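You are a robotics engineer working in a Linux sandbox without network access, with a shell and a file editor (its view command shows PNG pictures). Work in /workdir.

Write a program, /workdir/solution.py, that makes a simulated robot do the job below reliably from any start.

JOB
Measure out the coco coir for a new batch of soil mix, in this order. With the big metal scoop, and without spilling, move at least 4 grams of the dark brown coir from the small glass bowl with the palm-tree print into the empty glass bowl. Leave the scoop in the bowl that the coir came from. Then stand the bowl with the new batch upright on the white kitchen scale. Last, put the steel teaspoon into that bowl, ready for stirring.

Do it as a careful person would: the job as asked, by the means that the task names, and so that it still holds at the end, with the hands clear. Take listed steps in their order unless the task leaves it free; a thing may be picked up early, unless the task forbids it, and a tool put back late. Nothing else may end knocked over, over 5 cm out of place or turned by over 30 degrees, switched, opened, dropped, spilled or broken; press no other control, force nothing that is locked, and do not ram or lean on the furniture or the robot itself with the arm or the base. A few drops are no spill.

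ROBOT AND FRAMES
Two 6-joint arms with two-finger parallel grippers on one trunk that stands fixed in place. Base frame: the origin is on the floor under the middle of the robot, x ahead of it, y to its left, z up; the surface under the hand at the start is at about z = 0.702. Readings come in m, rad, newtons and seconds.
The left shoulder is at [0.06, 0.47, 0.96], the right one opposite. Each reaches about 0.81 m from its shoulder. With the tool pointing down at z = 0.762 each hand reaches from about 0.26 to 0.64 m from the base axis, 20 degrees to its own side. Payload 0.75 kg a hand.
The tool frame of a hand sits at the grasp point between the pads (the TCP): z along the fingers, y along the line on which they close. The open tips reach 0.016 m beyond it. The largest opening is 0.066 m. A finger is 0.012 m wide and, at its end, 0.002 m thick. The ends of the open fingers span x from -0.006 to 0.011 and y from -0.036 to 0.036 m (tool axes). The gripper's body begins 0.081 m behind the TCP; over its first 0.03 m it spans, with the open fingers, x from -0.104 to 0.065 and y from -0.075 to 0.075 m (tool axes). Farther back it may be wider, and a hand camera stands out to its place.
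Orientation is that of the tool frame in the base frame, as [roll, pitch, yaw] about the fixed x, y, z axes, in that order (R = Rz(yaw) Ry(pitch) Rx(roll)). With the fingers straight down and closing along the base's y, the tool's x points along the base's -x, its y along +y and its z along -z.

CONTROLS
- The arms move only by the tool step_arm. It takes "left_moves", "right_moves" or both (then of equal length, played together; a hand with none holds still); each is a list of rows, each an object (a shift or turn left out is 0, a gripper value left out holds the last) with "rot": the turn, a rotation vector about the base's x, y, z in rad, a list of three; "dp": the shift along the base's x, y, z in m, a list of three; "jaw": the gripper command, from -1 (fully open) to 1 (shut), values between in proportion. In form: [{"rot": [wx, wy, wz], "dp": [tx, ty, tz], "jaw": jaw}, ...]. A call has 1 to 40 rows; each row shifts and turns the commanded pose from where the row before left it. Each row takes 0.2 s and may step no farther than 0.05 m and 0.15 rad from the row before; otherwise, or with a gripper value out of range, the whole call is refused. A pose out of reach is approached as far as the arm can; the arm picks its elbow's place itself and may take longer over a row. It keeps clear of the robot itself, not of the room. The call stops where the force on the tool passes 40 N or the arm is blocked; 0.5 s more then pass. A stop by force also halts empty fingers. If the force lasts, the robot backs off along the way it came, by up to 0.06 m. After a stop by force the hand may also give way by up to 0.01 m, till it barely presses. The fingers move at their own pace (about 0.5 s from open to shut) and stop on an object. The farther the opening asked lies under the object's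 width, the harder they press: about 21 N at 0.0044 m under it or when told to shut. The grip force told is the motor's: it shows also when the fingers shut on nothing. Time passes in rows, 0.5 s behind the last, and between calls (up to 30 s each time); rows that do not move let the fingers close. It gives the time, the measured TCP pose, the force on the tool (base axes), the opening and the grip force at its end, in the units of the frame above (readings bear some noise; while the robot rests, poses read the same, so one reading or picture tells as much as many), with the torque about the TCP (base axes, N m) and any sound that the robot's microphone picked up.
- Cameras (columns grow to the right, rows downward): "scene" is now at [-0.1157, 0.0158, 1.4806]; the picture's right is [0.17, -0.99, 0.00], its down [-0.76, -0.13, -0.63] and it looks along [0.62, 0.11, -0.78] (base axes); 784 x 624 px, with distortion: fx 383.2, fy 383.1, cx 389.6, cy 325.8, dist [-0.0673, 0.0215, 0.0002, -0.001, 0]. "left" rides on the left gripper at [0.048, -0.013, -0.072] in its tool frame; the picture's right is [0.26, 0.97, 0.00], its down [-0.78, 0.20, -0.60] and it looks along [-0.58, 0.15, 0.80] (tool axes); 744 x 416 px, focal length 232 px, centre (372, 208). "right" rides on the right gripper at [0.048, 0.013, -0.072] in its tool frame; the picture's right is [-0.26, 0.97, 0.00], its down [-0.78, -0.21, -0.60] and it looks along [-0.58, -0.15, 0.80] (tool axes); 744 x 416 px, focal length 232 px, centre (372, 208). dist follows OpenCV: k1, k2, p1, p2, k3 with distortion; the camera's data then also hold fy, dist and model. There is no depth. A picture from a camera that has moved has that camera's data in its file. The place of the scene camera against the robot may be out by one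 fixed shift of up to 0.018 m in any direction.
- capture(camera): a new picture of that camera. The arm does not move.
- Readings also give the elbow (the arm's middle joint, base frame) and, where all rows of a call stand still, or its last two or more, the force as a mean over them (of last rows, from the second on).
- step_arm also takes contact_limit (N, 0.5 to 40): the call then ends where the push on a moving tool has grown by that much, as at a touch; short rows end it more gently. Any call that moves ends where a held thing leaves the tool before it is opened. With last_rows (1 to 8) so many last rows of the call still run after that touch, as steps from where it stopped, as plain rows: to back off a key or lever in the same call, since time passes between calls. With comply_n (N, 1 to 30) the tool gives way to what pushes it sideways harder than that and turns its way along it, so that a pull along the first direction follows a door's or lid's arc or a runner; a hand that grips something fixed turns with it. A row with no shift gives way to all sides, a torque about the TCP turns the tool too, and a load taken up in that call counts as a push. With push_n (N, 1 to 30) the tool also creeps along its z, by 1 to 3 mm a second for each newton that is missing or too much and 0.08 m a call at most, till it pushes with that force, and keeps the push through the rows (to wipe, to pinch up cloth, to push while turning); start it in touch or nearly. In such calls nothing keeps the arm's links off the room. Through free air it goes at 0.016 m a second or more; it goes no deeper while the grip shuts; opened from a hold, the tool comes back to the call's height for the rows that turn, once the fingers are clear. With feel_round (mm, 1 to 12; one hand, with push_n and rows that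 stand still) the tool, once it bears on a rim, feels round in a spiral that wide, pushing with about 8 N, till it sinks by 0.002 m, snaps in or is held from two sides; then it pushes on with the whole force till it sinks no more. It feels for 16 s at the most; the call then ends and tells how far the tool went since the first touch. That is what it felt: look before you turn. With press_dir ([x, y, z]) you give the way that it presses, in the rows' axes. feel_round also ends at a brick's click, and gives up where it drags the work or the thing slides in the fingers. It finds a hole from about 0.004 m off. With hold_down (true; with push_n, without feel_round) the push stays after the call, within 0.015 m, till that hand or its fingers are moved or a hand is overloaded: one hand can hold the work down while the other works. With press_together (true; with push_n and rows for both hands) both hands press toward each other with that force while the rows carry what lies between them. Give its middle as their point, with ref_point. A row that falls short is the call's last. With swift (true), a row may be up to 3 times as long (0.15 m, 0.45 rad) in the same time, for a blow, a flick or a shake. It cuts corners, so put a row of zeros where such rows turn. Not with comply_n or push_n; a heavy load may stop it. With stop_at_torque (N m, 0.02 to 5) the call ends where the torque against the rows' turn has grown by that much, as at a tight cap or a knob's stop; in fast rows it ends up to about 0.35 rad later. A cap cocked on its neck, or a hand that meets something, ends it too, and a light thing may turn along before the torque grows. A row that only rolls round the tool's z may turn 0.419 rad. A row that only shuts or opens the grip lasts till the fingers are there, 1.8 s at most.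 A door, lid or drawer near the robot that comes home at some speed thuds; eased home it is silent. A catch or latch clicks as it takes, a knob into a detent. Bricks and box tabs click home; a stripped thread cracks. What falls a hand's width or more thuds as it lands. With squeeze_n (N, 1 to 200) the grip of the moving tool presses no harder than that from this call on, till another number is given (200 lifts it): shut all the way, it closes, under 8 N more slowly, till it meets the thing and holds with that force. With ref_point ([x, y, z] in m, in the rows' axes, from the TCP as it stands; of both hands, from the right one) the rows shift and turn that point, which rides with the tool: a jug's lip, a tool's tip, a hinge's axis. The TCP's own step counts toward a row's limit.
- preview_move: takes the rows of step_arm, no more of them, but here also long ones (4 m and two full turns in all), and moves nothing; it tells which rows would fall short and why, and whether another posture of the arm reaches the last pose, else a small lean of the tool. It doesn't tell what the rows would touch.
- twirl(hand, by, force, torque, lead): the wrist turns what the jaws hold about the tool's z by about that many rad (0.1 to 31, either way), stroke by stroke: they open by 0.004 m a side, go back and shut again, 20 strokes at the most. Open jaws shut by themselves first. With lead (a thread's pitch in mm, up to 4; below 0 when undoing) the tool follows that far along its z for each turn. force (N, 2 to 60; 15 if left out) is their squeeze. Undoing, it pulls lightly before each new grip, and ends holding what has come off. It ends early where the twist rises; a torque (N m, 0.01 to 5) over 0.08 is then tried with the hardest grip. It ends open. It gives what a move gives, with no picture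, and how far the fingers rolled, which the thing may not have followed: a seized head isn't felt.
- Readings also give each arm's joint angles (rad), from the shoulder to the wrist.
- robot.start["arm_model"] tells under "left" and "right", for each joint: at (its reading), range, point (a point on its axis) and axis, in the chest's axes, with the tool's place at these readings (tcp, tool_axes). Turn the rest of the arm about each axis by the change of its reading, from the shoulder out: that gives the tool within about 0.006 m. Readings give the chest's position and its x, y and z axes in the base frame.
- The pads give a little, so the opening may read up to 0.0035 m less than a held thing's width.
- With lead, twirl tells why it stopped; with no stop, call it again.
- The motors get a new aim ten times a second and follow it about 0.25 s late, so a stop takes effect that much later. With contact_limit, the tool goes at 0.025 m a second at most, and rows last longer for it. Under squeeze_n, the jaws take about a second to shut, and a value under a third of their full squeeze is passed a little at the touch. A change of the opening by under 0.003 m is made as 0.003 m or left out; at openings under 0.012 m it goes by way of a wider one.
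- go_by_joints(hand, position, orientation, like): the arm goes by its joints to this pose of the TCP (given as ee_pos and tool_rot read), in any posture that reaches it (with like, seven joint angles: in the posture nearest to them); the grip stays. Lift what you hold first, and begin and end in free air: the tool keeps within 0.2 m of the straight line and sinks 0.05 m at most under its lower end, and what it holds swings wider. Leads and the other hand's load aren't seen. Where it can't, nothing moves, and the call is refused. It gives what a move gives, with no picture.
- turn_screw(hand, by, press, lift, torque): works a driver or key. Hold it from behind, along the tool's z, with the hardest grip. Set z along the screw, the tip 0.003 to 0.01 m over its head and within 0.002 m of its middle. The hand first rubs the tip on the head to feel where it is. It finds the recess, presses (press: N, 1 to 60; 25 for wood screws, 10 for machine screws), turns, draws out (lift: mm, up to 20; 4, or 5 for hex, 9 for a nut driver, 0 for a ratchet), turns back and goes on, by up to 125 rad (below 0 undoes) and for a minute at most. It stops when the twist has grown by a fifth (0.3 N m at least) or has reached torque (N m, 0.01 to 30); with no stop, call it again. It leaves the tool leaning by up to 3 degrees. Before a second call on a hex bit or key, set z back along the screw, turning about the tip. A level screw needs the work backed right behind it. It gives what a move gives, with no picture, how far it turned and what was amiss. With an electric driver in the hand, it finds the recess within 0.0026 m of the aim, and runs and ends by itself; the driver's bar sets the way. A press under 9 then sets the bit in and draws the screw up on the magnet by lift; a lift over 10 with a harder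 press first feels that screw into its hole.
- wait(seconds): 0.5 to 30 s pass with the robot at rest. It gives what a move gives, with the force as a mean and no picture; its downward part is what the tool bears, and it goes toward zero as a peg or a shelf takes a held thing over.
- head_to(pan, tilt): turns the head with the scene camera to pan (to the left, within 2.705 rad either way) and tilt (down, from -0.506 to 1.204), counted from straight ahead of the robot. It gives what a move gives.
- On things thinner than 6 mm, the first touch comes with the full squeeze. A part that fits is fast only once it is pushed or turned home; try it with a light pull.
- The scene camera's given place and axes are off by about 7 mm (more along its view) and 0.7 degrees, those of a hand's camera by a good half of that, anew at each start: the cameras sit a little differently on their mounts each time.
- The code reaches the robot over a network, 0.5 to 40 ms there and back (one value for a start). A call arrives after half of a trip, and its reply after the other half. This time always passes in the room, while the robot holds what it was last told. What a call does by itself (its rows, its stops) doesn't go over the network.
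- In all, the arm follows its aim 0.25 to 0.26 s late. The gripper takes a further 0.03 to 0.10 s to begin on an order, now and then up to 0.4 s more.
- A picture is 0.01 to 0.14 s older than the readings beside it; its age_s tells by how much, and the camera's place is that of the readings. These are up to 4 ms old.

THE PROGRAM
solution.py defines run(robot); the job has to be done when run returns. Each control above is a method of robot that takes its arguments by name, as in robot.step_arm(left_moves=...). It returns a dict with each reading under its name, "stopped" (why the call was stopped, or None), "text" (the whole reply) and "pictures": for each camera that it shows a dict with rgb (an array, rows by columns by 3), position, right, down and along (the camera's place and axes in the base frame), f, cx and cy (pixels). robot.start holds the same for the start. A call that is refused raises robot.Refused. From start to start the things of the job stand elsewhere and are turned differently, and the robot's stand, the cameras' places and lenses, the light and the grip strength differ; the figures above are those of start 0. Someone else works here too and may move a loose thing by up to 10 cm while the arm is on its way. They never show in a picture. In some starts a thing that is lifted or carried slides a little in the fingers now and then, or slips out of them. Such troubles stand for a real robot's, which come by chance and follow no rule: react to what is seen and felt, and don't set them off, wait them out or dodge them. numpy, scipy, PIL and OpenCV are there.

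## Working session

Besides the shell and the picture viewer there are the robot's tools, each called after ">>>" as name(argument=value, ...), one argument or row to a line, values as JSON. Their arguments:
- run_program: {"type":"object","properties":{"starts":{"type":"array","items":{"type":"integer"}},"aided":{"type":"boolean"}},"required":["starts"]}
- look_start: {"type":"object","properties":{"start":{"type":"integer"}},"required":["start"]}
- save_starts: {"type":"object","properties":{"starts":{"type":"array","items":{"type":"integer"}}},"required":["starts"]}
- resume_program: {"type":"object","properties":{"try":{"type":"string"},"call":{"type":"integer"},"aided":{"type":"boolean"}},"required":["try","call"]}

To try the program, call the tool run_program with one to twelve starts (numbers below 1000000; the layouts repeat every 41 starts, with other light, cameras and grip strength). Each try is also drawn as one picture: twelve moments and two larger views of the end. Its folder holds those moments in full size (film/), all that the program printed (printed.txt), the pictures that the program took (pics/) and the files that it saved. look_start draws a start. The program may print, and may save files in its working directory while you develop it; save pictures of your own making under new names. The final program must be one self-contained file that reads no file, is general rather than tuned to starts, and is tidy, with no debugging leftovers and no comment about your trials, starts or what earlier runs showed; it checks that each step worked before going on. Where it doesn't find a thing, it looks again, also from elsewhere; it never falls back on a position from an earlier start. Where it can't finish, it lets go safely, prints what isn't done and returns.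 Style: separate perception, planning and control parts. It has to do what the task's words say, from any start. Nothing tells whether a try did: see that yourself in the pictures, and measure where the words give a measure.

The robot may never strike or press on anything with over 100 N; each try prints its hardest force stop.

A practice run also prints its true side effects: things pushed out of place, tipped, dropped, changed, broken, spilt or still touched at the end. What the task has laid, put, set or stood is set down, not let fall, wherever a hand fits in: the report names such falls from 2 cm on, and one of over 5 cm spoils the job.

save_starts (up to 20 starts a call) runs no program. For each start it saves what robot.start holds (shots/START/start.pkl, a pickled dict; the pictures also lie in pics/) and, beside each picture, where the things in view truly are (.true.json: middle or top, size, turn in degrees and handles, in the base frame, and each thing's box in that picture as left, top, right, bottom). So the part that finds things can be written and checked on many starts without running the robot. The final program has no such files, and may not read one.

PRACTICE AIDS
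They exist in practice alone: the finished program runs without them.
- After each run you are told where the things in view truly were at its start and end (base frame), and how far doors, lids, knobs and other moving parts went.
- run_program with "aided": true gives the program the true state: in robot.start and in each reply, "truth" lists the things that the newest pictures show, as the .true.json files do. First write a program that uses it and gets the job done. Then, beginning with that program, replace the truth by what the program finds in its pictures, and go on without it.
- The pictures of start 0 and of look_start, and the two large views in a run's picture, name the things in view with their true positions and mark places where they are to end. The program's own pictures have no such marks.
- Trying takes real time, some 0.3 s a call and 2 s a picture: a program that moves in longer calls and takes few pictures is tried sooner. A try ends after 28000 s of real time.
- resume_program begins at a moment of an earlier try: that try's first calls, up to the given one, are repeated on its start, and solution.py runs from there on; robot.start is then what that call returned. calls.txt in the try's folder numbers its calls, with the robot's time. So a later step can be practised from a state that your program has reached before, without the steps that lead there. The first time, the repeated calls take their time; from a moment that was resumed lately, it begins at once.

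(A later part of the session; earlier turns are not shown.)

```bash
cd /workdir; cat src/10_geometry.py src/15_shapes.py src/20_control.py
```

```text
"""Measure out coco coir: scoop it into the empty bowl, leave the scoop in the
coir bowl, stand the new batch on the scale and put the teaspoon into it.

Parts: geometry, control, perception, planning, and the job that ties them together.
All lengths are in metres, all angles in radians, all poses in the base frame.
"""
from contextlib import suppress
from functools import lru_cache, partial

import cv2
import numpy as np
from scipy import ndimage
from scipy.sparse.csgraph import dijkstra
from scipy.spatial.distance import cdist
from scipy.spatial.transform import Rotation

cv2.setNumThreads(1)

# =============================================================================
# Geometry
# =============================================================================

TABLE = 0.702
PLATE = np.array([[-0.5, -0.7, 0.765], [0.185, 0.7, 0.832]])
UP = np.array([0.0, 0.0, 1.0])
SIDES = ("right", "left")


class Trouble(Exception):
    """A step that could not be done."""


class NoWay(Trouble):
    """A step for which no move can be planned."""


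def unit(v):
    v = np.asarray(v, float)
    return v / np.linalg.norm(v, axis=-1, keepdims=True)


def wrap(angle):
    return (angle + np.pi) % (2 * np.pi) - np.pi


def heading(angle):
    return np.stack([np.cos(angle), np.sin(angle), np.zeros(np.shape(angle))], -1)


def bearing(v):
    return np.arctan2(v[..., 1], v[..., 0])


def combinations(*values):
    """Every way to take one of each list, as one flat array for each list."""
    return [a.ravel() for a in np.meshgrid(*values, indexing="ij")]


def rot_about(axis, angle):
    i, j = (axis + 1) % 3, (axis + 2) % 3
    R = np.zeros(np.shape(angle) + (3, 3))
    R[..., axis, axis] = 1
    R[..., i, i] = R[..., j, j] = np.cos(angle)
    R[..., j, i] = np.sin(angle)
    R[..., i, j] = -R[..., j, i]
    return R


rot_x, rot_y, rot_z = (partial(rot_about, axis) for axis in range(3))


def rot_exp(w):
    w = np.array(w, float)
    return Rotation.from_rotvec(w.reshape(-1, 3)).as_matrix().reshape(w.shape + (3,))


def rot_log(R):
    return Rotation.from_matrix(np.array(R).reshape(-1, 3, 3)).as_rotvec().reshape(R.shape[:-1])


def turned(R, v):
    return (R @ np.asarray(v, float)[..., None])[..., 0]


def back(R):
    return np.swapaxes(R, -1, -2)


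class Pose:
    """A rigid transform, or a whole array of them: positions and rotation matrices."""

    def __init__(self, p=(0, 0, 0), R=np.eye(3)):
        self.shape = np.broadcast_shapes(np.shape(p)[:-1], np.shape(R)[:-2])
        self.p = np.zeros(self.shape + (3,)) + p
        self.R = np.zeros(self.shape + (3, 3)) + R

    @staticmethod
    def chain(*parts):
        """Single poses and rows of poses, joined to one row."""
        return Pose(np.concatenate([part.p.reshape(-1, 3) for part in parts]),
                    np.concatenate([part.R.reshape(-1, 3, 3) for part in parts]))

    @staticmethod
    def courses(*stages):
        """Arrays of poses, joined along a new last axis."""
        shape = np.broadcast_shapes(*(stage.shape for stage in stages))
        return Pose(np.stack([np.broadcast_to(stage.p, shape + (3,)) for stage in stages], -2),
                    np.stack([np.broadcast_to(stage.R, shape + (3, 3)) for stage in stages], -3))

    def __getitem__(self, index):
        index = index if isinstance(index, tuple) else (index,)
        return Pose(self.p[index + (slice(None),)], self.R[index + (slice(None),) * 2])

    def __matmul__(self, other):
        return Pose(self.p + turned(self.R, other.p), self.R @ other.R)

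    def inv(self):
        return Pose(-turned(back(self.R), self.p), back(self.R))

    def apply(self, points):
        moved = np.asarray(points, float) @ back(self.R)
        return moved + (self.p[..., None, :] if self.shape and np.ndim(points) > 1 else self.p)

    def shifted(self, shift):
        return Pose(self.p + shift, self.R)

    def nudged(self, change):
        """Shifted by the first three numbers and turned by the last three, in its own axes."""
        return self @ Pose(change[..., :3], rot_exp(change[..., 3:]))

    def toward(self, other, share):
        share = np.asarray(share, float)[..., None]
        turn = rot_exp(share * rot_log(other.R @ back(self.R)))
        return Pose(self.p + share * (other.p - self.p), turn @ self.R)

    def gap(self, other):
        """Distance and angle to another pose."""
        return np.linalg.norm(other.p - self.p, axis=-1), np.linalg.norm(rot_log(other.R @ back(self.R)), axis=-1)


def in_steps(poses, step, turn):
    """A row of poses, with more put between them so that neighbours lie close."""
    dense = [poses[0]]
    for k in range(poses.shape[0] - 1):
        distance, angle = poses[k].gap(poses[k + 1])
        n = int(max(distance / step, angle / turn)) + 1
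        dense.append(poses[k].toward(poses[k + 1], np.arange(1, n + 1) / n))
    return Pose.chain(*dense)


class Kinematics:
    """One arm's six joints, from the shoulder out."""

    UPPER, FORE, HAND, CRANK = 0.3059, 0.3, 0.1997, 0.1974

    def __init__(self, side, start):
        model = start["arm_model"][side]
        limits = np.delete(np.array(model["range"]), 2, axis=0)
        self.low, self.high = limits.T
        self.shoulder = np.array(start["chest position"]) + model["point"][1]
        self.sign = 1 if side == "right" else -1

    def links(self, joints):
        """The elbow's place, the wrist's place and the tool's pose."""
        q = np.moveaxis(joints, -1, 0)
        waist = rot_z(self.sign * q[0])
        fore = waist @ rot_y(q[1] + q[2])
        R = fore @ rot_z(self.sign * q[3]) @ rot_y(q[4]) @ rot_z(self.sign * q[5])
        elbow = self.shoulder + (waist @ rot_y(q[1] + self.CRANK))[..., 2] * self.UPPER
        wrist = elbow + fore[..., 2] * self.FORE
        return elbow, wrist, Pose(wrist + R[..., 2] * self.HAND, R)

    def forward(self, joints):
        return self.links(joints)[2]

    def sag(self, q):
        """How far the joints give under the arm's own weight."""
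        level, steep = np.sin(q[1] + q[2]), np.cos(q[1] + q[2])
        return np.array([0.0, 0.0156 * np.sin(q[1] + self.CRANK) + 0.0114 * level, 0.0054 * level,
                         -0.0087 * level * np.sin(q[3]) * np.sin(q[4]),
                         0.0042 * (steep * np.sin(q[4]) + level * np.cos(q[3]) * np.cos(q[4])), 0.0])

    def inverse(self, tool):
        """Joint angles with the elbow up and the wrist's bend positive; the elbow is straight if out of reach."""
        d = tool.p - tool.R[..., 2] * self.HAND - self.shoulder
        span = np.clip(np.linalg.norm(d, axis=-1), 0.02, self.UPPER + self.FORE - 1e-6)
        rise = np.arctan2(np.hypot(d[..., 0], d[..., 1]), d[..., 2])
        upper = rise - np.arccos((self.UPPER**2 + span**2 - self.FORE**2) / (2 * self.UPPER * span))
        fore = rise + np.arccos((self.FORE**2 + span**2 - self.UPPER**2) / (2 * self.FORE * span))
        M = back(rot_z(bearing(d)) @ rot_y(fore)) @ tool.R
        return np.stack([self.sign * bearing(d), upper - self.CRANK, fore - upper + self.CRANK,
                         self.sign * np.arctan2(M[..., 1, 2], M[..., 0, 2]),
                         np.arccos(np.clip(M[..., 2, 2], -1, 1)),
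                         self.sign * np.arctan2(M[..., 2, 1], -M[..., 2, 0])], -1)


class View:
    """A picture with its camera's pose and lens."""

    def __init__(self, picture, name):
        self.name = name
        self.rgb = picture["rgb"]
        u, _, vt = np.linalg.svd(np.column_stack([picture[k] for k in ("right", "down", "along")]))
        self.pose = Pose(picture["position"], u @ vt)
        self.lens = np.array([[picture["f"], 0, picture["cx"] - 0.5],
                              [0, picture.get("fy", picture["f"]), picture["cy"] - 0.5], [0, 0, 1]])
        self.dist = np.array(picture.get("dist", np.zeros(5)), float)
        self.mount, self.joints = self.pose, None
        self.free = np.ones(self.rgb.shape[:2], np.float32)
        self.slack = np.full(3, 0.002)

    def project(self, points):
        """Pixels of the points; far outside the picture for those behind the camera."""
        c = (np.asarray(points, float) - self.pose.p) @ self.pose.R
        depth = np.maximum(c[..., 2], 1e-4)
        x, y = c[..., 0] / depth, c[..., 1] / depth
        if self.dist.any():
            k1, k2, p1, p2, k3 = self.dist
            r2 = np.minimum(x * x + y * y, 3.0)
            gain = 1 + r2 * (k1 + r2 * (k2 + r2 * k3))
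            x, y = (x * gain + 2 * p1 * x * y + p2 * (r2 + 2 * x * x),
                    y * gain + p1 * (r2 + 2 * y * y) + 2 * p2 * x * y)
        pixels = np.stack([x, y], -1) * np.diag(self.lens)[:2] + self.lens[:2, 2]
        return np.where(c[..., 2:] > 1e-3, np.clip(pixels, -1e4, 1e4), -1e4)

    def rays(self, pixels):
        """Unit directions of the pixels in the camera's own axes."""
        flat = cv2.undistortPoints(np.asarray(pixels, float).reshape(-1, 1, 2), self.lens, self.dist)
        return unit(np.c_[flat[:, 0], np.ones(len(flat))])

    def silhouette(self, points):
        """The pixels that the hull of the points covers, with a small border."""
        pixels, inside = self.project(points), np.zeros(self.free.shape, np.float32)
        if (pixels > -1e4).all():
            cv2.fillConvexPoly(inside, cv2.convexHull(pixels.astype(np.int32)), 1)
        return cv2.dilate(inside, np.ones((5, 5)))

    def hide(self, points):
        self.free *= 1 - self.silhouette(points)

    def hide_robot(self, cover):
        """Mark what the robot's base plate and a cover of balls hide."""
        height, width = self.free.shape
        pixels = np.stack(np.meshgrid(np.arange(1.5, width, 4), np.arange(1.5, height, 4)), -1)
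        rays, middles = self.rays(pixels) @ self.pose.R.T, cover[:, :3] - self.pose.p
        grazing = (middles**2).sum(1) - cover[:, 3]**2
        hit = (rays @ middles.T > np.sqrt(np.where(grazing > 0, grazing, np.inf))).any(1)
        for z in PLATE[:, 2]:
            reach = (z - self.pose.p[2]) / rays[:, 2]
            hit |= (reach > 0) & (self.pose.p[0] + reach * rays[:, 0] < PLATE[1, 0] + 0.004)
        hidden = cv2.resize(hit.reshape(pixels.shape[:2]).astype(np.float32), (width, height))
        self.free *= cv2.dilate(hidden, np.ones((3, 3))) == 0

    def sample(self, image, points):
        """The image's values where the points appear; zero outside it."""
        pixels = self.project(points).astype(np.float32)
        grid = pixels.reshape(-1, pixels.shape[-2], 2)
        values = cv2.remap(image, grid[..., 0], grid[..., 1], cv2.INTER_LINEAR)
        return values.reshape(pixels.shape[:-1] + image.shape[2:])

    def shows(self, points):
        return self.sample(self.free, points) > 0.99


class Grid:
    """A rectangle of the table seen from above: rows run along x, columns along y."""

    def __init__(self, x0, x1, y0, y1, cell):
        self.origin, self.cell = np.array([x0, y0]), cell
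        self.x, self.y = np.meshgrid(np.arange(x0, x1, cell), np.arange(y0, y1, cell), indexing="ij")

    def points(self, z):
        return np.stack([self.x, self.y, np.full_like(self.x, z)], -1)

    def place(self, index):
        return self.origin + np.asarray(index) * self.cell



# =============================================================================
# Shapes
#
# Each tells how far points lie from it, gives balls (x, y, z, radius) that cover it, and its outline
# as an eye sees it: points, their tangents, and the side on which the picture shows more of its CUE.
# =============================================================================

def balls(points, radius):
    points = np.reshape(points, (-1, 3))
    return np.c_[points, np.broadcast_to(radius, len(points))]


def block(low, high, radius):
    """Balls that fill a box."""
    axes = [np.linspace(a + radius, b - radius, int((b - a - 2 * radius) / (1.5 * radius)) + 2)
            for a, b in zip(low, high)]
    return balls(np.column_stack(combinations(*axes)), radius)


def placed(pose, cover):
    return balls(pose.apply(cover[:, :3]), cover[:, 3])


def ball_distance(points, cover):
    nearest = np.full(points.shape[:-1], np.inf)
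    for *middle, radius in cover:
        nearest = np.minimum(nearest, np.linalg.norm(points - middle, axis=-1) - radius)
    return nearest


def box_distance(points, low, high):
    beyond = np.maximum(np.asarray(low) - points, points - np.asarray(high))
    return np.linalg.norm(np.maximum(beyond, 0), axis=-1) + np.minimum(beyond.max(-1), 0)


def ring(radius, height, count):
    return heading(np.arange(count) * 2 * np.pi / count) * radius + UP * height


def contour(corners, count):
    """Points at even steps along a line that has the thing on its left, with tangents and inward directions."""
    length = np.r_[0, np.cumsum(np.linalg.norm(np.diff(corners, axis=0), axis=1))]
    ends = np.column_stack([np.interp(np.linspace(0, length[-1], count + 1), length, c) for c in np.transpose(corners)])
    tangents = unit(np.diff(ends, axis=0))
    return np.array([(ends[1:] + ends[:-1]) / 2, tangents, np.cross(UP, tangents)])


def edge_line(stations):
    """The upper edge of a utensil, from its rear end round its tip and back."""
    return np.r_[stations[:, :3] * [1, -1, 1], stations[::-1, :3]]


class Bowl:
    """A round glass bowl; its frame lies under the middle of its foot."""

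    WALL, FLOOR, REACH = 0.0035, 0.006, 0.09
    CUE, EDGES = "dark", {"dark": 1.0}

    def __init__(self, name, radius, height):
        self.name, self.radius, self.height = name, radius, height
        self.MIDDLE = UP * height * 0.7
        self.radii = radius * np.array([0.55, 0.76, 0.86, 0.945, 1.0])
        self.levels = height * np.array([0.0, 0.27, 0.48, 0.685, 1.0])
        self.hull = np.concatenate([ring(r, z, 24) for r, z in zip(self.radii, self.levels)])
        self.balls = balls(self.hull, 0.0)
        r, z = np.meshgrid(np.arange(300) / 1000, np.arange(300) / 1000, indexing="ij")
        outer = np.interp(z, self.levels, self.radii)
        glass = (z <= height) & (r <= outer) & ((r >= outer - self.WALL) | (z <= self.FLOOR))
        self.table = ndimage.distance_transform_edt(~glass) / 1000

    def distance(self, points):
        r, z = np.hypot(points[..., 0], points[..., 1]), points[..., 2]
        return self.table[tuple(np.clip(v * 1000 + 0.5, 0, 299).astype(int) for v in (r, z))]

    def covers(self, point):
        return np.hypot(*point[:2]) < 0.7 * self.radius

    def outline(self, eye):
        """The rim; the glass under it looks dark."""
        outward = ring(1.0, 0.0, 96)
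        wall = -UP - 0.18 * outward
        facing = (np.cross(np.cross(UP, outward), wall) * (eye - UP * self.height - self.radius * outward)).sum(1) < 0
        points = outward * (self.radius - np.where(facing, 0.003, 0.0))[:, None] + UP * self.height
        return points, np.cross(UP, outward), wall

    def lift(self, points, gap):
        """How far the points have to rise to lie that gap clear of the bowl."""
        r = np.hypot(points[..., 0], points[..., 1])
        inside = np.interp(r + self.WALL + gap, self.radii, self.levels)
        surface = np.where(r < self.radius + gap, np.maximum(inside, self.FLOOR), 0.0)
        return (surface + gap - points[..., 2]).max(-1)


class Scoop:
    """The scoop; its frame lies where the handle meets the pan, x to the tip, z up."""

    name = "scoop"
    # Along the pan: x, half its width, the height of its rim and that of its keel.
    STATIONS = np.array([[0, 35.5, 10.5, -22.5], [40, 37.4, 10.7, -23.3], [70, 37.6, 10.0, -24.0],
                         [86, 37.3, 6.6, -24.0], [105, 35.6, -1.3, -23.3], [114, 31.0, -5.5, -22.5],
                         [121, 24.8, -9.2, -21.5], [128, 13.0, -16.0, -20.0], [131, 0.5, -18.9, -19.0]]) / 1000
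    TIP = np.array([0.131, 0.0, -0.019])
    MIDDLE = np.array([0.02, 0.0, 0.0])
    LOAD = np.array([0.105, 0.0, -0.005])
    GRIP = np.array([-0.025, 0.0, 0.0])
    # Along the handle: x and its radius.
    HANDLE = np.array([[-91, 0], [-89.5, 5], [-86, 8], [-80, 9.8], [-68, 10.5], [-50, 9.3], [-35, 7.9], [-20, 7.5],
                       [-5, 8]]) / 1000
    LYING = Pose([0, 0, 0.0225])
    FACE = np.column_stack(combinations(np.linspace(0.02, 0.1, 6), [-0.015, 0, 0.015], [-0.01]))
    REACH, CUE, EDGES = 0.14, "grey", {"grey": 1.0, "dark": 0.6}

    def __init__(self):
        stations = np.r_[np.arange(0, 0.12, 0.004), np.arange(0.12, 0.131, 0.002), 0.131]
        self.hull = np.concatenate([self.section(x, 13) for x in stations])
        self.handle_balls = balls(np.linspace([-0.08, 0, 0], [-0.01, 0, 0], 6), 0.01)
        self.balls = np.r_[balls([self.section(x, 7) for x in np.linspace(0, 0.13, 9)], 0.0), self.handle_balls]
        rim = edge_line(self.STATIONS)
        self.rim = np.concatenate([contour(rim, 72), contour(rim[[-1, 0]], 18)], 1)
        self.handle = contour(edge_line(np.c_[self.HANDLE[::-1] * [1, -1], 0 * self.HANDLE[:, 0]]), 40)

    def outline(self, eye):
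        """The pan's rim, and the handle's sides as they face the eye."""
        return np.concatenate([self.rim, self.handle @ rot_x(np.arctan2(-eye[1], eye[2])).T], 1)

    def section(self, x, count):
        """Points across the pan, from rim to rim."""
        width, rim, keel = (np.interp(x, self.STATIONS[:, 0], column) for column in self.STATIONS.T[1:])
        radius = (width**2 + (rim - keel)**2) / (2 * (rim - keel))
        angle = np.linspace(-1, 1, count) * np.arctan2(width, radius - rim + keel)
        return np.c_[np.full(count, x), radius * np.sin(angle), keel + radius * (1 - np.cos(angle))]

    def distance(self, points):
        return np.minimum(box_distance(points, [0, -0.037, -0.024], [0.13, 0.037, 0.011]),
                          box_distance(points, [-0.09, -0.008, -0.008], [0, 0.008, 0.008]))


class Spoon:
    """The teaspoon; its frame lies on the table under its middle, x to its bowl."""

    name = "teaspoon"
    # Along it: x, half its width, the height of its edge and that of its underside.
    STATIONS = np.array([[-70, 1.5, 2, 0], [-65, 4, 2.5, 0.5], [-45, 3.7, 5, 3], [-18, 2.8, 9, 7], [10, 2, 13, 11],
                         [23, 2.5, 13, 11], [29, 8, 11, 6], [37, 13, 9.5, 1.5], [47, 14.5, 8.5, 0],
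                         [58, 12, 8, 1], [66, 7, 8, 4], [70, 1, 8, 7]]) / 1000
    MIDDLE = np.array([0.0, 0.0, 0.007])
    GRIP = np.array([-0.005, 0.0, 0.01])
    LYING = Pose()
    TIP = np.array([0.07, 0.0, 0.007])
    FACE = STATIONS[1:-1, :3] * [1, 0, 1]
    REACH, CUE, EDGES = 0.08, "grey", {"grey": 1.0}

    def __init__(self):
        x = np.linspace(-0.07, 0.07, 57)
        width, edge, keel = (np.interp(x, self.STATIONS[:, 0], column) for column in self.STATIONS.T[1:])
        self.hull = np.r_[np.c_[x, width, edge], np.c_[x, -width, edge], np.c_[x, 0 * x, keel]]
        self.balls = balls(self.hull[::4], 0.0)
        self.edge = contour(edge_line(self.STATIONS), 90)

    def outline(self, eye):
        return self.edge

    def underside(self, x):
        return np.interp(x, self.STATIONS[:, 0], self.STATIONS[:, 3])

    def distance(self, points):
        return box_distance(points, [-0.07, -0.012, 0], [0.07, 0.012, 0.013])


class SpoonHandle(Spoon):
    """What shows of the teaspoon in a bowl: its handle, darker than the ground."""

    CUE, EDGES = "dark", {"dark": 1.0, "grey": 1.0}

    def outline(self, eye):
        return self.edge[:, self.edge[0, :, 0] < 0.02]


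class Scale:
    """The kitchen scale; its frame lies under its middle, x from the display to the pan."""

    name = "scale"
    HALF = np.array([0.11, 0.085])
    MIDDLE = np.array([0.0, 0.0, 0.018])
    PAN = np.array([0.018, 0.0, 0.018])
    FACE = np.column_stack(combinations(np.linspace(-0.1, 0.1, 6), np.linspace(-0.075, 0.075, 5), [0.018]))
    REACH, CUE, EDGES = 0.145, "grey", {"grey": 1.0}

    def __init__(self):
        turn = np.radians(np.r_[0:91:30, 90:181:30, 180:271:30, 270:361:30])
        middles = np.repeat([[1, 1], [-1, 1], [-1, -1], [1, -1]], 4, 0) * (self.HALF - 0.016)
        corners = np.c_[middles, np.full(16, 0.017)] + 0.016 * heading(turn)
        self.edge = contour(np.r_[corners, corners[:1]], 100)
        self.hull = np.r_[corners, corners * [1, 1, 0]]

    def outline(self, eye):
        """The upper edge; the lower one where the side faces the eye."""
        points, tangents, inward = self.edge
        return points - 0.013 * np.outer(((eye - points) * inward).sum(1) < 0, UP), tangents, inward

    def covers(self, point):
        return (np.abs(point[:2]) < self.HALF).all()

    def distance(self, points):
        return box_distance(points, [*-self.HALF, 0], [*self.HALF, self.PAN[2]])


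class Hand:
    """The gripper, in the tool's frame."""

    # Along a finger: z, its radius there, and x of the two balls that cover it.
    FINGER = np.array([[12, 3, -3, 8], [3, 4.5, -2, 8], [-10, 6.5, -2, 10], [-25, 10, -2, 13],
                       [-45, 14, -3, 22], [-65, 18, -3, 22]]) / 1000
    BODY = np.r_[block([-0.04, -0.08, -0.14], [0.045, 0.08, -0.078], 0.022),
                 block([-0.11, -0.027, -0.13], [-0.03, 0.027, -0.076], 0.018),
                 balls([[0.045, 0, -0.088]], 0.026), balls([[0, 0, -0.16], [0, 0, -0.2]], 0.045)]
    BULK = np.array([[0, 0, -0.03, 0.05], [0, 0.04, -0.1, 0.06], [0, -0.04, -0.1, 0.06],
                     [-0.07, 0, -0.1, 0.05], [0, 0, -0.18, 0.055]])

    def wedges(self, opening):
        """Corners whose hull covers each finger as the hand's own camera sees it."""
        corners = np.array([[x, y + opening / 2, z] for z, front, rear, thick in
                            [(0.017, 0.012, -0.007, 0.004), (-0.025, 0.022, -0.013, 0.017), (-0.064, 0.015, -0.02, 0.08)]
                            for x in (front, rear) for y in (-0.0005, thick)])
        return corners, corners * [1, -1, 1]

    def tips(self, opening):
        return np.column_stack(combinations([-0.006, 0.011], np.array([-1, 1]) * (opening / 2 + 0.002), [0.016]))

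    def fingers(self, opening):
        return np.array([[x, side * (opening / 2 + radius), z, radius]
                         for side in (1, -1) for z, radius, *across in self.FINGER for x in across])


COIR_BOWL = Bowl("coir bowl", 0.072, 0.073)
BATCH_BOWL = Bowl("batch bowl", 0.085, 0.081)
SCOOP, SPOON, SPOON_HANDLE, SCALE, HAND = Scoop(), Spoon(), SpoonHandle(), Scale(), Hand()

# =============================================================================
# Control
# =============================================================================

PARKED = np.array([-0.15, -0.35, 1.9, 0.0, 1.5, 0.0])
FULL_OPENING = 0.066
WOOD = np.array([1.0, 0.743, 0.49])


def white_balance(view):
    """Gains for red, green and blue with which the table shows in the usual colour of its wood."""
    colours = view.sample(view.rgb, Grid(0.22, 0.55, -0.4, 0.35, 0.005).points(TABLE)).reshape(-1, 3).astype(float)
    wood = colours[(colours[:, 0] > 1.5 * colours[:, 2]) & (colours[:, 0] > 60)]
    return np.clip(WOOD / np.median(wood / wood[:, :1], axis=0), 0.8, 1.25) if len(wood) > 200 else np.ones(3)


class Arm:
    """Moves one arm along paths of true joint angles.

    The true angles are the read ones plus offsets that calibration finds. The joints sag under
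    the arm's weight and trail by their friction, so the command leads by that much.
    """

    PLAY = np.array([0.0022, 0.017, 0.0065, 0.002, 0.003, 0.0016])
    # The outstretched arm sags toward the shoulder's end, so its command stays short of it.
    SPARE = np.array([0.0, 0.028, 0.0, 0.0, 0.0, 0.0])

    def __init__(self, rig, side):
        self.rig, self.side = rig, side
        self.kin = Kinematics(side, rig.reading)
        self.offsets = np.zeros(6)
        self.base_error = np.zeros(3)
        self.mount_error = np.zeros(6)
        self.way = np.zeros(6)
        self.anchor()
        self.camera = View(rig.reading["pictures"][side], side)
        self.camera.pose = self.read_pose().inv() @ self.camera.pose
        for wedge in HAND.wedges(FULL_OPENING):
            self.camera.hide(wedge)

    def read(self, name):
        return self.rig.reading[f"{self.side}_{name}"]

    def read_pose(self):
        return Pose(self.read("ee_pos"), Rotation.from_euler("xyz", self.read("tool_rot")).as_matrix())

    def read_joints(self):
        return self.kin.inverse(self.read_pose())

    def joints(self):
        return self.read_joints() + self.offsets

    def target(self):
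        """The joint angles that were last asked for."""
        return self.goal + self.offsets

    def forward(self, q):
        return self.kin.forward(q).shifted(self.base_error)

    def pose(self):
        return self.forward(self.joints())

    def inverse(self, tool):
        return self.kin.inverse(tool.shifted(-self.base_error))

    def room(self, q):
        """How far the joints are from their ends, from a straight elbow and a straight wrist."""
        read = q - self.offsets
        low = np.maximum(self.kin.low, [-np.inf, -np.inf, 0.55, -np.inf, 0.15, -np.inf])
        return np.minimum(read - low, self.kin.high + self.SPARE - read).min(-1)

    def bulk(self):
        """A few large balls that cover the whole arm."""
        elbow, wrist, tool = self.kin.links(self.joints())
        return np.r_[balls(np.linspace(self.kin.shoulder, elbow, 5), 0.07), balls(np.linspace(elbow, wrist, 7), 0.05),
                     placed(tool, HAND.BULK)]

    def cover(self, with_hand):
        """Balls that cover the arm closely."""
        elbow, wrist, tool = self.kin.links(self.joints())
        links = np.r_[balls(np.linspace(self.kin.shoulder, elbow, 8), 0.045), balls(np.linspace(elbow, wrist, 10), 0.038)]
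        return np.r_[links, placed(tool, np.r_[HAND.fingers(self.opening()), HAND.BODY])] if with_hand else links

    def opening(self):
        return self.read("opening")

    def command(self, q):
        """The pose to ask for so that the joints come to rest at these readings."""
        return self.kin.forward(q - self.kin.sag(q) + self.way * self.PLAY)

    def anchor(self):
        """Reckon from the present reading what pose the arm was last told."""
        self.goal = self.read_joints()
        self.aim = self.command(self.goal)

    def _rows_to(self, read_goal):
        self.way = np.clip(self.way + (read_goal - self.goal) / 0.004, -1, 1)
        self.goal = read_goal
        aim = self.command(read_goal)
        distance, angle = self.aim.gap(aim)
        n = int(max(distance / 0.048, angle / 0.145)) + 1
        row = {"dp": ((aim.p - self.aim.p) / n).tolist(), "rot": (rot_log(aim.R @ self.aim.R.T) / n).tolist()}
        self.aim = aim
        return [dict(row) for _ in range(n)]

    def _send(self, rows, **options):
        for k in range(0, len(rows), 40):
            self.rig.reading = self.rig.robot.step_arm(**{f"{self.side}_moves": rows[k:k + 40]}, **options)
            stopped = self.rig.reading["stopped"] or ("out of reach" in self.rig.reading["text"] and "it fell short")
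            if stopped:
                self.way = np.zeros(6)
                self.anchor()
                raise Trouble(f"the {self.side} arm stopped: {stopped}")

    def follow(self, path, **options):
        """Play the joint angles, one set to a row."""
        self._send([row for q in path for row in self._rows_to(q - self.offsets)], **options)

    def glide(self, path, speed=0.035, turn=0.12):
        """Go straight in joint space from each set of joint angles to the next."""
        dense, here = [], self.target()
        for q in path:
            distance = self.forward(here).gap(self.forward(q))[0]
            n = int(max(distance / speed, np.abs(q - here).max() / turn)) + 1
            dense += [here + (q - here) * (k + 1) / n for k in range(n)]
            here = q
        self.follow(dense + [here])
        self.anchor()

    def settle(self):
        """Come to rest in free air, so that the next move makes up for what the last one missed."""
        self.rig.reading = self.rig.robot.wait(seconds=0.5)
        self.anchor()

    def grip(self, width, **options):
        """Move the fingers to an opening; zero shuts them on whatever lies between."""
        jaw = float(np.clip(1 - 2 * width / FULL_OPENING, -1, 1))
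        self._send([{"jaw": jaw}, {"jaw": jaw}], **options)


class Rig:
    """The robot's two arms and three cameras."""

    def __init__(self, robot):
        self.robot = robot
        self.reading = robot.start
        self.arms = {side: Arm(self, side) for side in SIDES}
        self.scene_error = np.zeros(6)
        self.gains = {name: white_balance(View(picture, name)) for name, picture in robot.start["pictures"].items()}

    def aim_head(self, pan, tilt):
        self.reading = self.robot.head_to(pan=pan, tilt=tilt)

    def look(self, name):
        """A new picture, with the camera's pose as calibration has it and the robot's own parts masked."""
        arm = self.arms.get(name)
        if arm:
            self.reading = self.robot.wait(seconds=0.5)
        view = View(self.robot.capture(camera=name)["pictures"][name], name)
        view.rgb = cv2.transform(view.rgb, np.diag(self.gains[name]))
        if arm:
            view.joints = arm.read_joints()
            view.mount = arm.kin.forward(view.joints).inv() @ view.pose
        self.place_camera(view)
        view.hide_robot(np.concatenate([other.cover(other is not arm) for other in self.arms.values()]))
        if arm:
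            for wedge in HAND.wedges(arm.opening() + (0.012 if arm.opening() < 0.02 else 0)):
                view.hide((view.pose @ view.mount.inv()).apply(wedge))
        return view

    def place_camera(self, view):
        if view.name in SIDES:
            arm = self.arms[view.name]
            view.pose = arm.forward(view.joints + arm.offsets).nudged(arm.mount_error) @ view.mount
        else:
            view.pose = view.mount.nudged(self.scene_error)
```

```bash
cd /workdir; cat src/30_calibration.py src/40_perception.py
```

```text
# =============================================================================
# Perception: calibration
# =============================================================================

SURVEY_POSTURES = np.array([
    [-0.1, 0.1, 1.9, 0.5, 1.1, -1.8],
    [0.3, -0.5, 2.6, 0.9, 0.7, -0.7],
    [0.4, 0.5, 1.2, -0.2, 1.9, -0.2],
    [0.7, 0.7, 1.1, 0.7, 1.4, 0.2],
    [1.1, 0.7, 1.0, -0.6, 1.4, 1.2],
    [0.9, 0.7, 1.0, 0.0, 1.0, -1.5],
    [1.4, 0.1, 1.8, -0.7, 1.6, -1.5],
    [0.9, 0.0, 1.6, 0.0, 1.7, 0.6],
])


def find_features(view):
    """Rays and descriptors of features: in the picture itself, and in its plan of the table."""
    sift = cv2.SIFT_create(1200, contrastThreshold=0.015)
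    grey = cv2.createCLAHE(2.0, (6, 6)).apply(cv2.cvtColor(view.rgb, cv2.COLOR_RGB2GRAY))
    free = view.free.astype(np.uint8)
    grid = Grid(0.14, 0.8, -0.6, 0.55, 0.0013)
    plan = view.sample(grey, grid.points(TABLE))
    plan_free = cv2.erode(view.sample(free, grid.points(TABLE)), np.ones((9, 9)))
    sets = []
    for image, mask in ((grey, free), (plan, plan_free)):
        keys, descriptors = sift.detectAndCompute(image, mask)
        if len(keys) < 3:
            sets.append(None)
            continue
        pixels = np.array([key.pt for key in keys]) - 0.25
        if image is plan:
            pixels = view.project(np.c_[grid.place(pixels[:, ::-1]), np.full(len(keys), TABLE)])
        sets.append((view.rays(pixels), np.sqrt(descriptors / descriptors.sum(1, keepdims=True))))
    return sets


def match_features(views):
    """Pairs of rays that show the same point: the two views' numbers, then the two rays."""
    features = [find_features(view) for view in views]
    matches = []
    for i in range(len(views)):
        for j in range(i):
            for first, second in zip(features[i], features[j]):
                if first is None or second is None:
                    continue
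                likeness = first[1] @ second[1].T
                rows, best = np.arange(len(likeness)), likeness.argmax(1)
                top, mutual = likeness[rows, best], likeness.argmax(0)[best] == rows
                likeness[rows, best] = -1
                good = mutual & (1 - top < 0.6 * (1 - likeness.max(1)))
                if good.sum() >= 5:
                    matches.append((np.full(good.sum(), i), np.full(good.sum(), j),
                                    first[0][good], second[0][best[good]]))
    if not matches:
        raise Trouble("the cameras show nothing to calibrate the arms by")
    return [np.concatenate(column) for column in zip(*matches)]


def calibrate(rig, views):
    """Find the joints' offsets and the cameras' true places, so that all views agree.

    Matched rays have to meet, and most of them on the table. Returns, for each camera,
    the number of matches that agree in the end.
    """
    i, j, ray_i, ray_j = match_features(views)
    arm_spread = [0.03, 0.015, 0.015, 0.06, 0.03, 0.06] + [0.002] * 3 + [0.005] * 3 + [0.004] * 3
    spread = np.array([0.015] * 3 + [0.012] * 3 + arm_spread * 2)

    def misfit(x):
        rig.scene_error = x[:6]
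        for side, part in zip(SIDES, x[6:].reshape(2, -1)):
            arm = rig.arms[side]
            arm.offsets, arm.base_error, arm.mount_error = part[:6], part[6:9], part[9:]
        for view in views:
            rig.place_camera(view)
        p, R = np.array([v.pose.p for v in views]), np.array([v.pose.R for v in views])
        a, b = np.einsum("nij,nj->ni", R[i], ray_i), np.einsum("nij,nj->ni", R[j], ray_j)
        base = p[j] - p[i]
        normal_a, normal_b = np.cross(base, a), np.cross(base, b)
        skew = (normal_a * b).sum(1) / np.sqrt((normal_a**2 + normal_b**2).sum(1))
        reach_a = (TABLE - p[i, 2:]) / np.minimum(a[:, 2:], -0.05)
        reach_b = (TABLE - p[j, 2:]) / np.minimum(b[:, 2:], -0.05)
        apart = (a * reach_a - b * reach_b - base)[:, :2] / np.hypot(reach_a, reach_b)
        return np.c_[skew, apart] * 232

    x = np.zeros(len(spread))
    for scale in (40, 30, 20, 12, 8, 5, 3, 2, 1.5, 1, 1, 0.7, 0.5, 0.5, 0.5):
        r = misfit(x)
        slope = np.stack([(misfit(x + 1e-5 * e) - r).ravel() / 1e-5 for e in np.eye(len(x))], 1)
        meeting = 1 / (1 + (r[:, 0] / scale)**2)**2
        on_table = 0.3 / (1 + (r[:, 1]**2 + r[:, 2]**2) / (1.5 * scale)**2)**2
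        weight = np.c_[meeting, on_table, on_table].ravel() * 0.3 / scale**2
        x = x - np.linalg.solve((slope.T * weight) @ slope + np.diag(spread**-2),
                                slope.T @ (weight * r.ravel()) + x / spread**2)
    agree = np.linalg.norm(misfit(x), axis=1) < 1.5
    names = np.array([view.name for view in views])
    return {name: int((agree & ((names[i] == name) | (names[j] == name))).sum()) for name in SIDES + ("scene",)}



# =============================================================================
# Perception: finding things by their outlines
# =============================================================================

WORK_AREA = np.array([0.12, 0.8, -0.62, 0.56])
COIR_GRAMS_PER_M2 = 2200
CELL, LEVEL, DIRECTIONS = 0.002, 0.008, 16
SOFT_EDGE = {"grey": 0.05, "dark": 0.06}


@lru_cache(maxsize=18)
def channel(view, name):
    """One quality of each pixel, as a log ratio, so that exposure and colour cast only add a constant."""
    red, green, blue = cv2.split(np.log(cv2.GaussianBlur(view.rgb.astype(np.float32), (0, 0), 0.6) + 12))
    return {"grey": blue - red, "dark": -(red + green) / 2, "leaf": green - red, "palm": green - (red + blue) / 2}[name]


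def slopes(image):
    return np.dstack([cv2.Sobel(image, cv2.CV_32F, *axis, scale=0.125) for axis in ((1, 0), (0, 1))])


@lru_cache(maxsize=34)
def channel_slopes(view, name):
    """A channel's slopes in the unmasked part of the picture, in thousandths."""
    return (1000 * slopes(channel(view, name)) * (cv2.erode(view.free, np.ones((3, 3))) > 0)[..., None]).astype(np.int16)


class EdgeStack:
    """How well the views agree on edges in level planes over a part of the table, for each direction."""

    def __init__(self, shape, views, grid):
        self.shape, self.views, self.grid, self.planes = shape, views, grid, {}

    def plane(self, level):
        if level not in self.planes:
            points = self.grid.points(TABLE + level * LEVEL)
            total, count = np.zeros((DIRECTIONS,) + points.shape[:2], np.float32), 0.7
            for view in self.views:
                seen = cv2.erode(view.shows(points).astype(np.float32), np.ones((3, 3)))
                seen *= np.minimum(0.45 / np.linalg.norm(points - view.pose.p, axis=-1), 1).astype(np.float32)
                slope = slopes(cv2.GaussianBlur(view.sample(channel(view, self.shape.CUE), points), (0, 0), 0.7))
                size = np.linalg.norm(slope, axis=-1) + 1e-6
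                way, strength = slope / size[..., None], seen * size / (size + SOFT_EDGE[self.shape.CUE])
                for k, (x, y, _) in enumerate(heading(np.arange(DIRECTIONS) * 2 * np.pi / DIRECTIONS).tolist()):
                    match = way[..., 1] * x + way[..., 0] * y
                    match = (match if self.shape.CUE == "dark" else np.maximum(match, 0))**2
                    total[k] += cv2.dilate(strength * match * match, np.ones((3, 3)))
                count = count + seen
            total -= total.mean(0)
            total *= 120 / count
            self.planes[level] = total.round(out=total).astype(np.int8)
        return self.planes[level]

    def best(self, stance):
        """A map of how well the outline fits, for a thing that stands like this over each cell."""
        points, tangents, inward = outline_from(self.shape, stance, stance.p + UP)
        across = np.cross(UP, tangents)
        across *= np.sign((across * inward).sum(1, keepdims=True))
        direction = np.round(bearing(across) / (2 * np.pi) * DIRECTIONS).astype(int) % DIRECTIONS
        steps = np.round(np.c_[points[:, :2] / CELL, (points[:, 2] - TABLE) / LEVEL]).astype(int)
        rim = int(self.shape.REACH / CELL)
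        rows, columns = np.array(self.grid.x.shape) - 2 * rim
        fit = np.zeros((rows, columns), np.int16)
        for (i, j, level), k in zip(steps[::2], direction[::2]):
            fit += self.plane(level)[k, rim + i:rim + i + rows, rim + j:rim + j + columns]
        return cv2.GaussianBlur(fit.astype(np.float32), (3, 3), 0.3), rim


def outline_from(shape, pose, eye):
    points, tangents, inward = shape.outline(pose.inv().apply(eye))
    return pose.apply(points), tangents @ pose.R.T, inward @ pose.R.T


def candidates(shape, views, area, stances, count):
    """The poses within the area at which the thing's outline fits best."""
    margin = shape.REACH * np.array([-1, 1, -1, 1])
    stack = EdgeStack(shape, views, Grid(*(area + margin), CELL))
    best = which = None
    for k in range(stances.shape[0]):
        fit, rim = stack.best(stances[k])
        if best is None:
            best, which = fit, np.zeros(fit.shape, int)
        which[fit > best] = k
        best = np.maximum(best, fit)
    peaks = np.argwhere(best == cv2.dilate(best, np.ones((11, 11))))
    peaks = peaks[np.argsort(-best[tuple(peaks.T)])[:count]]
    return [stances[which[i, j]].shifted([*stack.grid.place([i + rim, j + rim]), 0]) for i, j in peaks]


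def edge_matches(shape, pose, view, reach):
    """For the outline's points in view: the points, and what is known of the nearest edge across each.

    That is: how many pixels a shift of the point moves it toward the edge, how many pixels off the edge lies,
    how clear it is, and how many pixels a metre spans there.
    """
    points, tangents, inward = outline_from(shape, pose, view.pose.p)
    seen = view.shows(points)
    points, tangents, inward = points[seen], tangents[seen], inward[seen]
    if len(points) < 4:
        return None
    pixels = view.project(points)
    gain = np.stack([(view.project(points + 1e-4 * axis) - pixels) / 1e-4 for axis in np.eye(3)], -1)
    normal = unit(turned(gain, tangents)[:, ::-1] * [1, -1] + 1e-9)
    normal *= np.where((normal * turned(gain, inward)).sum(1, keepdims=True) < 0, -1, 1)
    pull = turned(back(gain), normal)
    zoom = np.linalg.norm(pull, axis=1)
    span = np.clip(reach * zoom, 1.5, 40)
    offsets = span[:, None] * np.linspace(-1.2, 1.2, 2 * int(min(3 * span.max(), 40)) + 1)
    line = (pixels[:, None] + offsets[..., None] * normal[:, None]).astype(np.float32)
    clarity = np.zeros(offsets.shape)
    for name, weight in shape.EDGES.items():
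        slope = cv2.remap(channel_slopes(view, name), line[..., 0], line[..., 1], cv2.INTER_LINEAR) / 1000
        size, rise = np.linalg.norm(slope, axis=-1) + 1e-6, (slope * normal[:, None]).sum(-1)
        rise = np.maximum(rise, 0) if name == shape.CUE else np.abs(rise)
        crest = rise >= ndimage.maximum_filter1d(rise, 3, axis=1, mode="constant", cval=np.inf)
        clarity = np.maximum(clarity, weight * crest * (rise / size)**6 * size / (size + SOFT_EDGE[name]))
    rows, best = np.arange(len(points)), (clarity * np.exp(-0.5 * (offsets / span[:, None])**2)).argmax(1)
    return points, pull, offsets[rows, best], clarity[rows, best], zoom


def refine(shape, start, views, spread, pivot=None, reach=0.008):
    """Fit the outline to the edges in all views. Returns the pose and the evidence for it.

    The spread tells how far the pose may change: along, across and up, then in roll, pitch and yaw about the pivot.
    Each camera may be a little off its place as well, by its own slack.
    """
    frame = Pose(start.p if pivot is None else pivot, rot_z(bearing(start.R[:, 0])))
    spread = np.r_[spread, np.concatenate([view.slack for view in views])]
    x = np.zeros(len(spread))
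    for reach in np.r_[np.geomspace(reach, 0.002, 6), 0.002, 0.0015]:
        pose = frame.nudged(x[:6]) @ frame.inv() @ start
        normal, pull_sum, evidence = np.diag(spread**-2.0), -x / spread**2, []
        for k, view in enumerate(views):
            own = slice(6 + 3 * k, 9 + 3 * k)
            matches = edge_matches(shape, pose.shifted(x[own]), view, reach)
            if matches is None:
                continue
            points, pull, offset, clarity, zoom = matches
            noise = 0.6 + 0.0006 * zoom
            weight = 0.25 * clarity / noise**2 / (1 + (offset / np.maximum(0.5 * reach * zoom, noise))**2)
            slope = np.zeros((len(points), len(x)))
            slope[:, :6] = np.c_[pull @ frame.R, np.cross(points - frame.p, pull) @ frame.R]
            slope[:, own] = pull
            normal += (slope.T * weight) @ slope
            pull_sum += slope.T @ (weight * offset)
            evidence.append(clarity * np.exp(-0.5 * (offset / noise)**2))
        x += np.linalg.solve(normal, pull_sum)
    return frame.nudged(x[:6]) @ frame.inv() @ start, np.concatenate(evidence + [[]])


def resting(shape, height, yaws, pitches=(0,), rolls=(0,)):
    """Poses over the origin, turned by these angles (degrees), with the lowest point at that height over the table."""
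    yaw, pitch, roll = (np.radians(angle) for angle in combinations(yaws, pitches, rolls))
    poses = Pose(R=rot_z(yaw) @ rot_y(pitch) @ rot_x(roll))
    return poses.shifted((TABLE + height - poses.apply(shape.hull)[..., 2].min(-1))[:, None] * UP)


# How each thing may lie on the table, and how far a fit may move and turn it from there.
ON_TABLE = {SCOOP: resting(SCOOP, 0, range(0, 360, 4), rolls=(-25, 0, 25)), SPOON: resting(SPOON, 0, range(0, 360, 3)),
            SCALE: resting(SCALE, 0, range(0, 180, 2)), COIR_BOWL: resting(COIR_BOWL, 0, [0]),
            BATCH_BOWL: resting(BATCH_BOWL, 0, [0])}
UPRIGHT = [0.02, 0.02, 0.0005, 0.002, 0.002, 1e-6]
SPREAD = {SCOOP: [0.02, 0.02, 0.001, 0.4, 0.02, 0.2], SPOON: [0.02, 0.02, 0.0005, 0.02, 0.005, 0.2],
          SCALE: [0.02, 0.02, 0.0005, 0.002, 0.002, 0.1], COIR_BOWL: UPRIGHT, BATCH_BOWL: UPRIGHT}
# How a utensil may lean in a bowl: what shows of it, its stances, and how far from the bowl's middle.
LEANING = {SCOOP: (SCOOP, resting(SCOOP, 0.008, range(0, 360, 6), (26, 34, 42), (-25, 0, 25)), 0.09),
           SPOON: (SPOON_HANDLE, resting(SPOON, 0.008, range(0, 360, 5), (24, 32, 40)), 0.04)}
LOOSE = [0.015, 0.015, 0.006, 0.4, 0.15, 0.2]
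# The share of an outline that chance edges may cover.
CHANCE = {SCOOP: 0.17, SPOON: 0.15, SPOON_HANDLE: 0.2, SCALE: 0.2, COIR_BOWL: 0.1, BATCH_BOWL: 0.1}
# How much more than that has to show: of glass and of things seen through it, and of a utensil in plain view.
FAINT, PLAIN = 0.09, 0.2


def square(middle, half):
    return np.repeat(middle[:2], 2) + half * np.array([-1, 1, -1, 1])


def share_of(points, views, name, level):
    """The share of the points that have more than that level of a quality, over all views that show them."""
    passed = [view.sample(channel(view, name), points)[view.shows(points)] > level for view in views]
    return np.concatenate(passed + [[0]]).mean()


def likeness(shape, pose, views):
    """From 0 to 1, how well the colours suit the thing: palms on the bowls, steel or white for the rest."""
    if isinstance(shape, Bowl):
        wall = np.concatenate([ring(shape.radius * 0.95, shape.height * level, 60) for level in (0.62, 0.7, 0.78)])
        return min(share_of(pose.apply(wall), views, "palm", 0.22) / 0.05, 1)
    return min(share_of(pose.apply(shape.FACE), views, "grey", -0.45) / 0.6, 1)


def facing_scale(pose, views):
    """The scale's pose, turned round if its display and key show at the far end."""
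    marks = np.zeros(2)
    for k, sign in enumerate((-1, 1)):
        end = pose.apply(np.column_stack(combinations(sign * np.linspace(0.075, 0.095, 4), np.linspace(-0.06, 0.06, 25),
                                                      SCALE.PAN[2:])))
        for view in views:
            darkness = view.sample(channel(view, "dark"), end)[view.shows(end)]
            marks[k] += np.abs(darkness - np.median(darkness)).sum() if len(darkness) > 50 else 0
    return pose if marks[0] >= marks[1] else pose @ Pose(R=rot_z(np.pi))


def best_fit(shape, starts, views, spread, trust, pivot=None, least=FAINT):
    """The best fit from these starts, or None if none is the thing; trust tells how likely a pose is (0 to 1)."""
    def fit(start):
        pose, evidence = refine(shape, start, views, spread, pivot)
        worth = (evidence * trust(pose) - CHANCE[shape]).sum()
        return worth, worth / max(len(evidence), 1), pose

    fits = sorted(map(fit, starts), key=lambda result: -result[0])
    if isinstance(shape, (Scoop, Spoon)) and pivot is None:
        fits += [fit(fits[0][2] @ Pose([along, 0, 0])) for along in (-0.024, -0.012, 0.012, 0.024)]
    worth, excess, pose = max(fits, key=lambda result: result[0])
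    return pose if worth > 4 and excess > least else None


def vacant(shape, pose, poses):
    """Whether a thing's middle lies beside the bowls and the scale, as it must unless it is being weighed."""
    others = {COIR_BOWL, BATCH_BOWL, SCALE} & set(poses) - {shape}
    if shape is SCALE or shape is BATCH_BOWL and pose.p[2] > TABLE + SCALE.PAN[2] / 2:
        others -= {BATCH_BOWL, SCALE}
    return not any(other.covers(poses[other].inv().apply(pose.apply(shape.MIDDLE))) for other in others)


def find(shape, poses, views):
    """Where the views show a thing on the table, apart from the things with known poses; or None."""
    starts = candidates(shape, views, WORK_AREA, ON_TABLE[shape], 8)
    pose = best_fit(shape, starts, views, SPREAD[shape], lambda fit: likeness(shape, fit, views) * vacant(shape, fit, poses),
                    least=PLAIN if shape is SCOOP else FAINT)
    return facing_scale(pose, views) if shape is SCALE and pose else pose


def holds_tip(bowl, place, shape, pose):
    """Whether a utensil's working end lies down in a bowl."""
    tip = place.inv().apply(pose.apply(shape.TIP))
    return np.hypot(*tip[:2]) < 0.9 * bowl.radius and tip[2] < 0.6 * bowl.height


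def leaning_in(bowl, place, shape, guess, views):
    """Where the views show a utensil that leans in a bowl, or None."""
    look, stances, reach = LEANING[shape]
    starts = candidates(look, views, square(place.p, reach), stances.shifted(UP * (place.p[2] - TABLE)), 6) + [guess]
    return best_fit(look, starts, views, LOOSE, partial(holds_tip, bowl, place, shape))


def locate(shape, poses, views):
    """Where the views show a thing at rest near its last known pose, or None."""
    guess, stances = poses[shape], ON_TABLE[shape]
    raised = guess.apply(shape.MIDDLE)[2] > stances[0].apply(shape.MIDDLE)[2] + 0.01
    if raised and shape in LEANING:
        for bowl in (BATCH_BOWL, COIR_BOWL):
            if np.linalg.norm((guess.apply(shape.TIP) - poses[bowl].p)[:2]) < bowl.radius + 0.02:
                pose = leaning_in(bowl, poses[bowl], shape, guess, views)
                if pose:
                    return pose
    starts = candidates(shape, views, square(guess.p, 0.13), stances, 6) + ([] if raised else [guess])
    if raised and shape is BATCH_BOWL:
        starts += candidates(shape, views, square(poses[SCALE].p, 0.08), stances.shifted(UP * SCALE.PAN[2]), 3)
        starts.append(Pose([*guess.p[:2], TABLE + SCALE.PAN[2]]))
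    pose = best_fit(shape, starts, views, SPREAD[shape],
                    lambda fit: vacant(shape, fit, poses) * (isinstance(shape, Bowl) or likeness(shape, fit, views)),
                    least=PLAIN if shape in LEANING else FAINT)
    if pose is None:
        return None
    turn = bearing(guess.R[:, 0]) - bearing(pose.R[:, 0])
    if shape is SCALE:
        return pose @ Pose(R=rot_z(np.pi * np.round(turn / np.pi)))
    return pose @ Pose(R=rot_z(turn)) if isinstance(shape, Bowl) else pose


def in_hand(shape, guess, grip, views):
    """The pose of a held thing, which may have turned between the pads, rolled or slid in them; or None."""
    if shape is SCOOP:
        droop, roll = np.radians(combinations([0, -12, 12, 24, 36, 48, 60], [0, -15, 15]))
        droop, spine = droop * np.sign(grip.R[:, 1] @ guess.R[:, 1]), guess.R[:, 0]
    else:
        (droop, roll), spine = np.radians(combinations([0, -8, 8, -18, 18], [0, -6, 6])), grip.R[:, 0]
    turn = rot_exp(np.outer(droop, grip.R[:, 1])) @ rot_exp(np.outer(roll, spine))
    turns = Pose(grip.p, turn) @ guess.shifted(-grip.p)
    for slides in ([[0, 0, 0]], [[x, 0, z] for x in (-0.02, 0, 0.02) for z in (-0.012, 0.012)]):
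        starts = [turns[k].shifted(grip.R @ slide) for slide in slides for k in range(turns.shape[0])]
        pose = best_fit(shape, starts, views, [0.006, 0.004, 0.004, 0.15, 0.15, 0.1], lambda fit: 1.0, grip.p)
        if pose:
            return pose
    return None


def coir_grams(place, view):
    """The least weight of the dark crumbs on the batch bowl's floor, by the area that they cover."""
    grid = Grid(-0.06, 0.06, -0.06, 0.06, 0.0005)
    floor = place.apply(grid.points(0.009))
    seen = view.shows(floor) & (np.hypot(grid.x, grid.y) < 0.06)
    if seen.mean() < 0.6:
        raise Trouble("the batch bowl's floor is hidden")
    green = np.log(view.sample(cv2.GaussianBlur(view.rgb[..., 1].astype(np.float32), (0, 0), 0.8), floor) + 4)
    dark = ndimage.binary_opening(seen & (green < np.percentile(green[seen], 75) - 0.5), np.ones((5, 5)))
    return dark.sum() * grid.cell**2 * COIR_GRAMS_PER_M2


class Clutter:
    """The room that other things take up: what no view sees through to the bare table, and leaves."""

    GRID, HEIGHTS = Grid(0.2, 0.84, -0.62, 0.48, 0.01), np.arange(0.015, 0.32, 0.01)

    def __init__(self, poses, views):
        points = np.stack([self.GRID.points(TABLE + height) for height in self.HEIGHTS], 2)
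        taken, bare, green = np.zeros((3,) + points.shape[:-1])
        for view in views:
            known = sum(view.silhouette(pose.apply(np.r_[shape.hull, shape.outline(UP)[0]])) for shape, pose in poses.items())
            seen, wood = view.shows(points), view.sample(self.wood(view), points) > 0.5
            bare += seen & wood
            taken += seen & ~wood & (view.sample(known, points) < 0.5)
            green += seen & (view.sample(channel(view, "leaf"), points) > 0.2)
        standing = np.logical_and.accumulate((taken >= 2) & (taken >= 3 * bare), 2)
        leaves = (green >= 4) & (green > 0.6 * taken) & (bare == 0)
        solid = ndimage.binary_opening(standing | leaves, np.ones((2, 2, 1)))
        # Glass stands higher than what it holds.
        solid |= solid[..., 2:3] & (self.HEIGHTS < 0.08)
        self.clearance = ndimage.distance_transform_edt(~solid) * self.GRID.cell if solid.any() else np.ones(solid.shape)

    @staticmethod
    def wood(view):
        red, green, blue = cv2.split(np.log(cv2.GaussianBlur(view.rgb.astype(np.float32), (0, 0), 1.0) + 2))
        rough = cv2.GaussianBlur(np.abs(red - cv2.GaussianBlur(red, (0, 0), 3)), (0, 0), 1.5)
        brown = (np.abs(red - green - 0.375) < 0.275) & (green - blue > 0.18) & (red > np.log(40))
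        return (brown & (rough < 0.05)).astype(np.float32)

    def distance(self, points):
        cells = (points - [*self.GRID.origin, TABLE + self.HEIGHTS[0]]) / self.GRID.cell
        index = np.clip(np.round(cells), 0, np.array(self.clearance.shape) - 1).astype(int)
        beyond = np.linalg.norm(cells - index, axis=-1) * self.GRID.cell
        return np.hypot(self.clearance[tuple(np.moveaxis(index, -1, 0))], beyond) - 0.007
```

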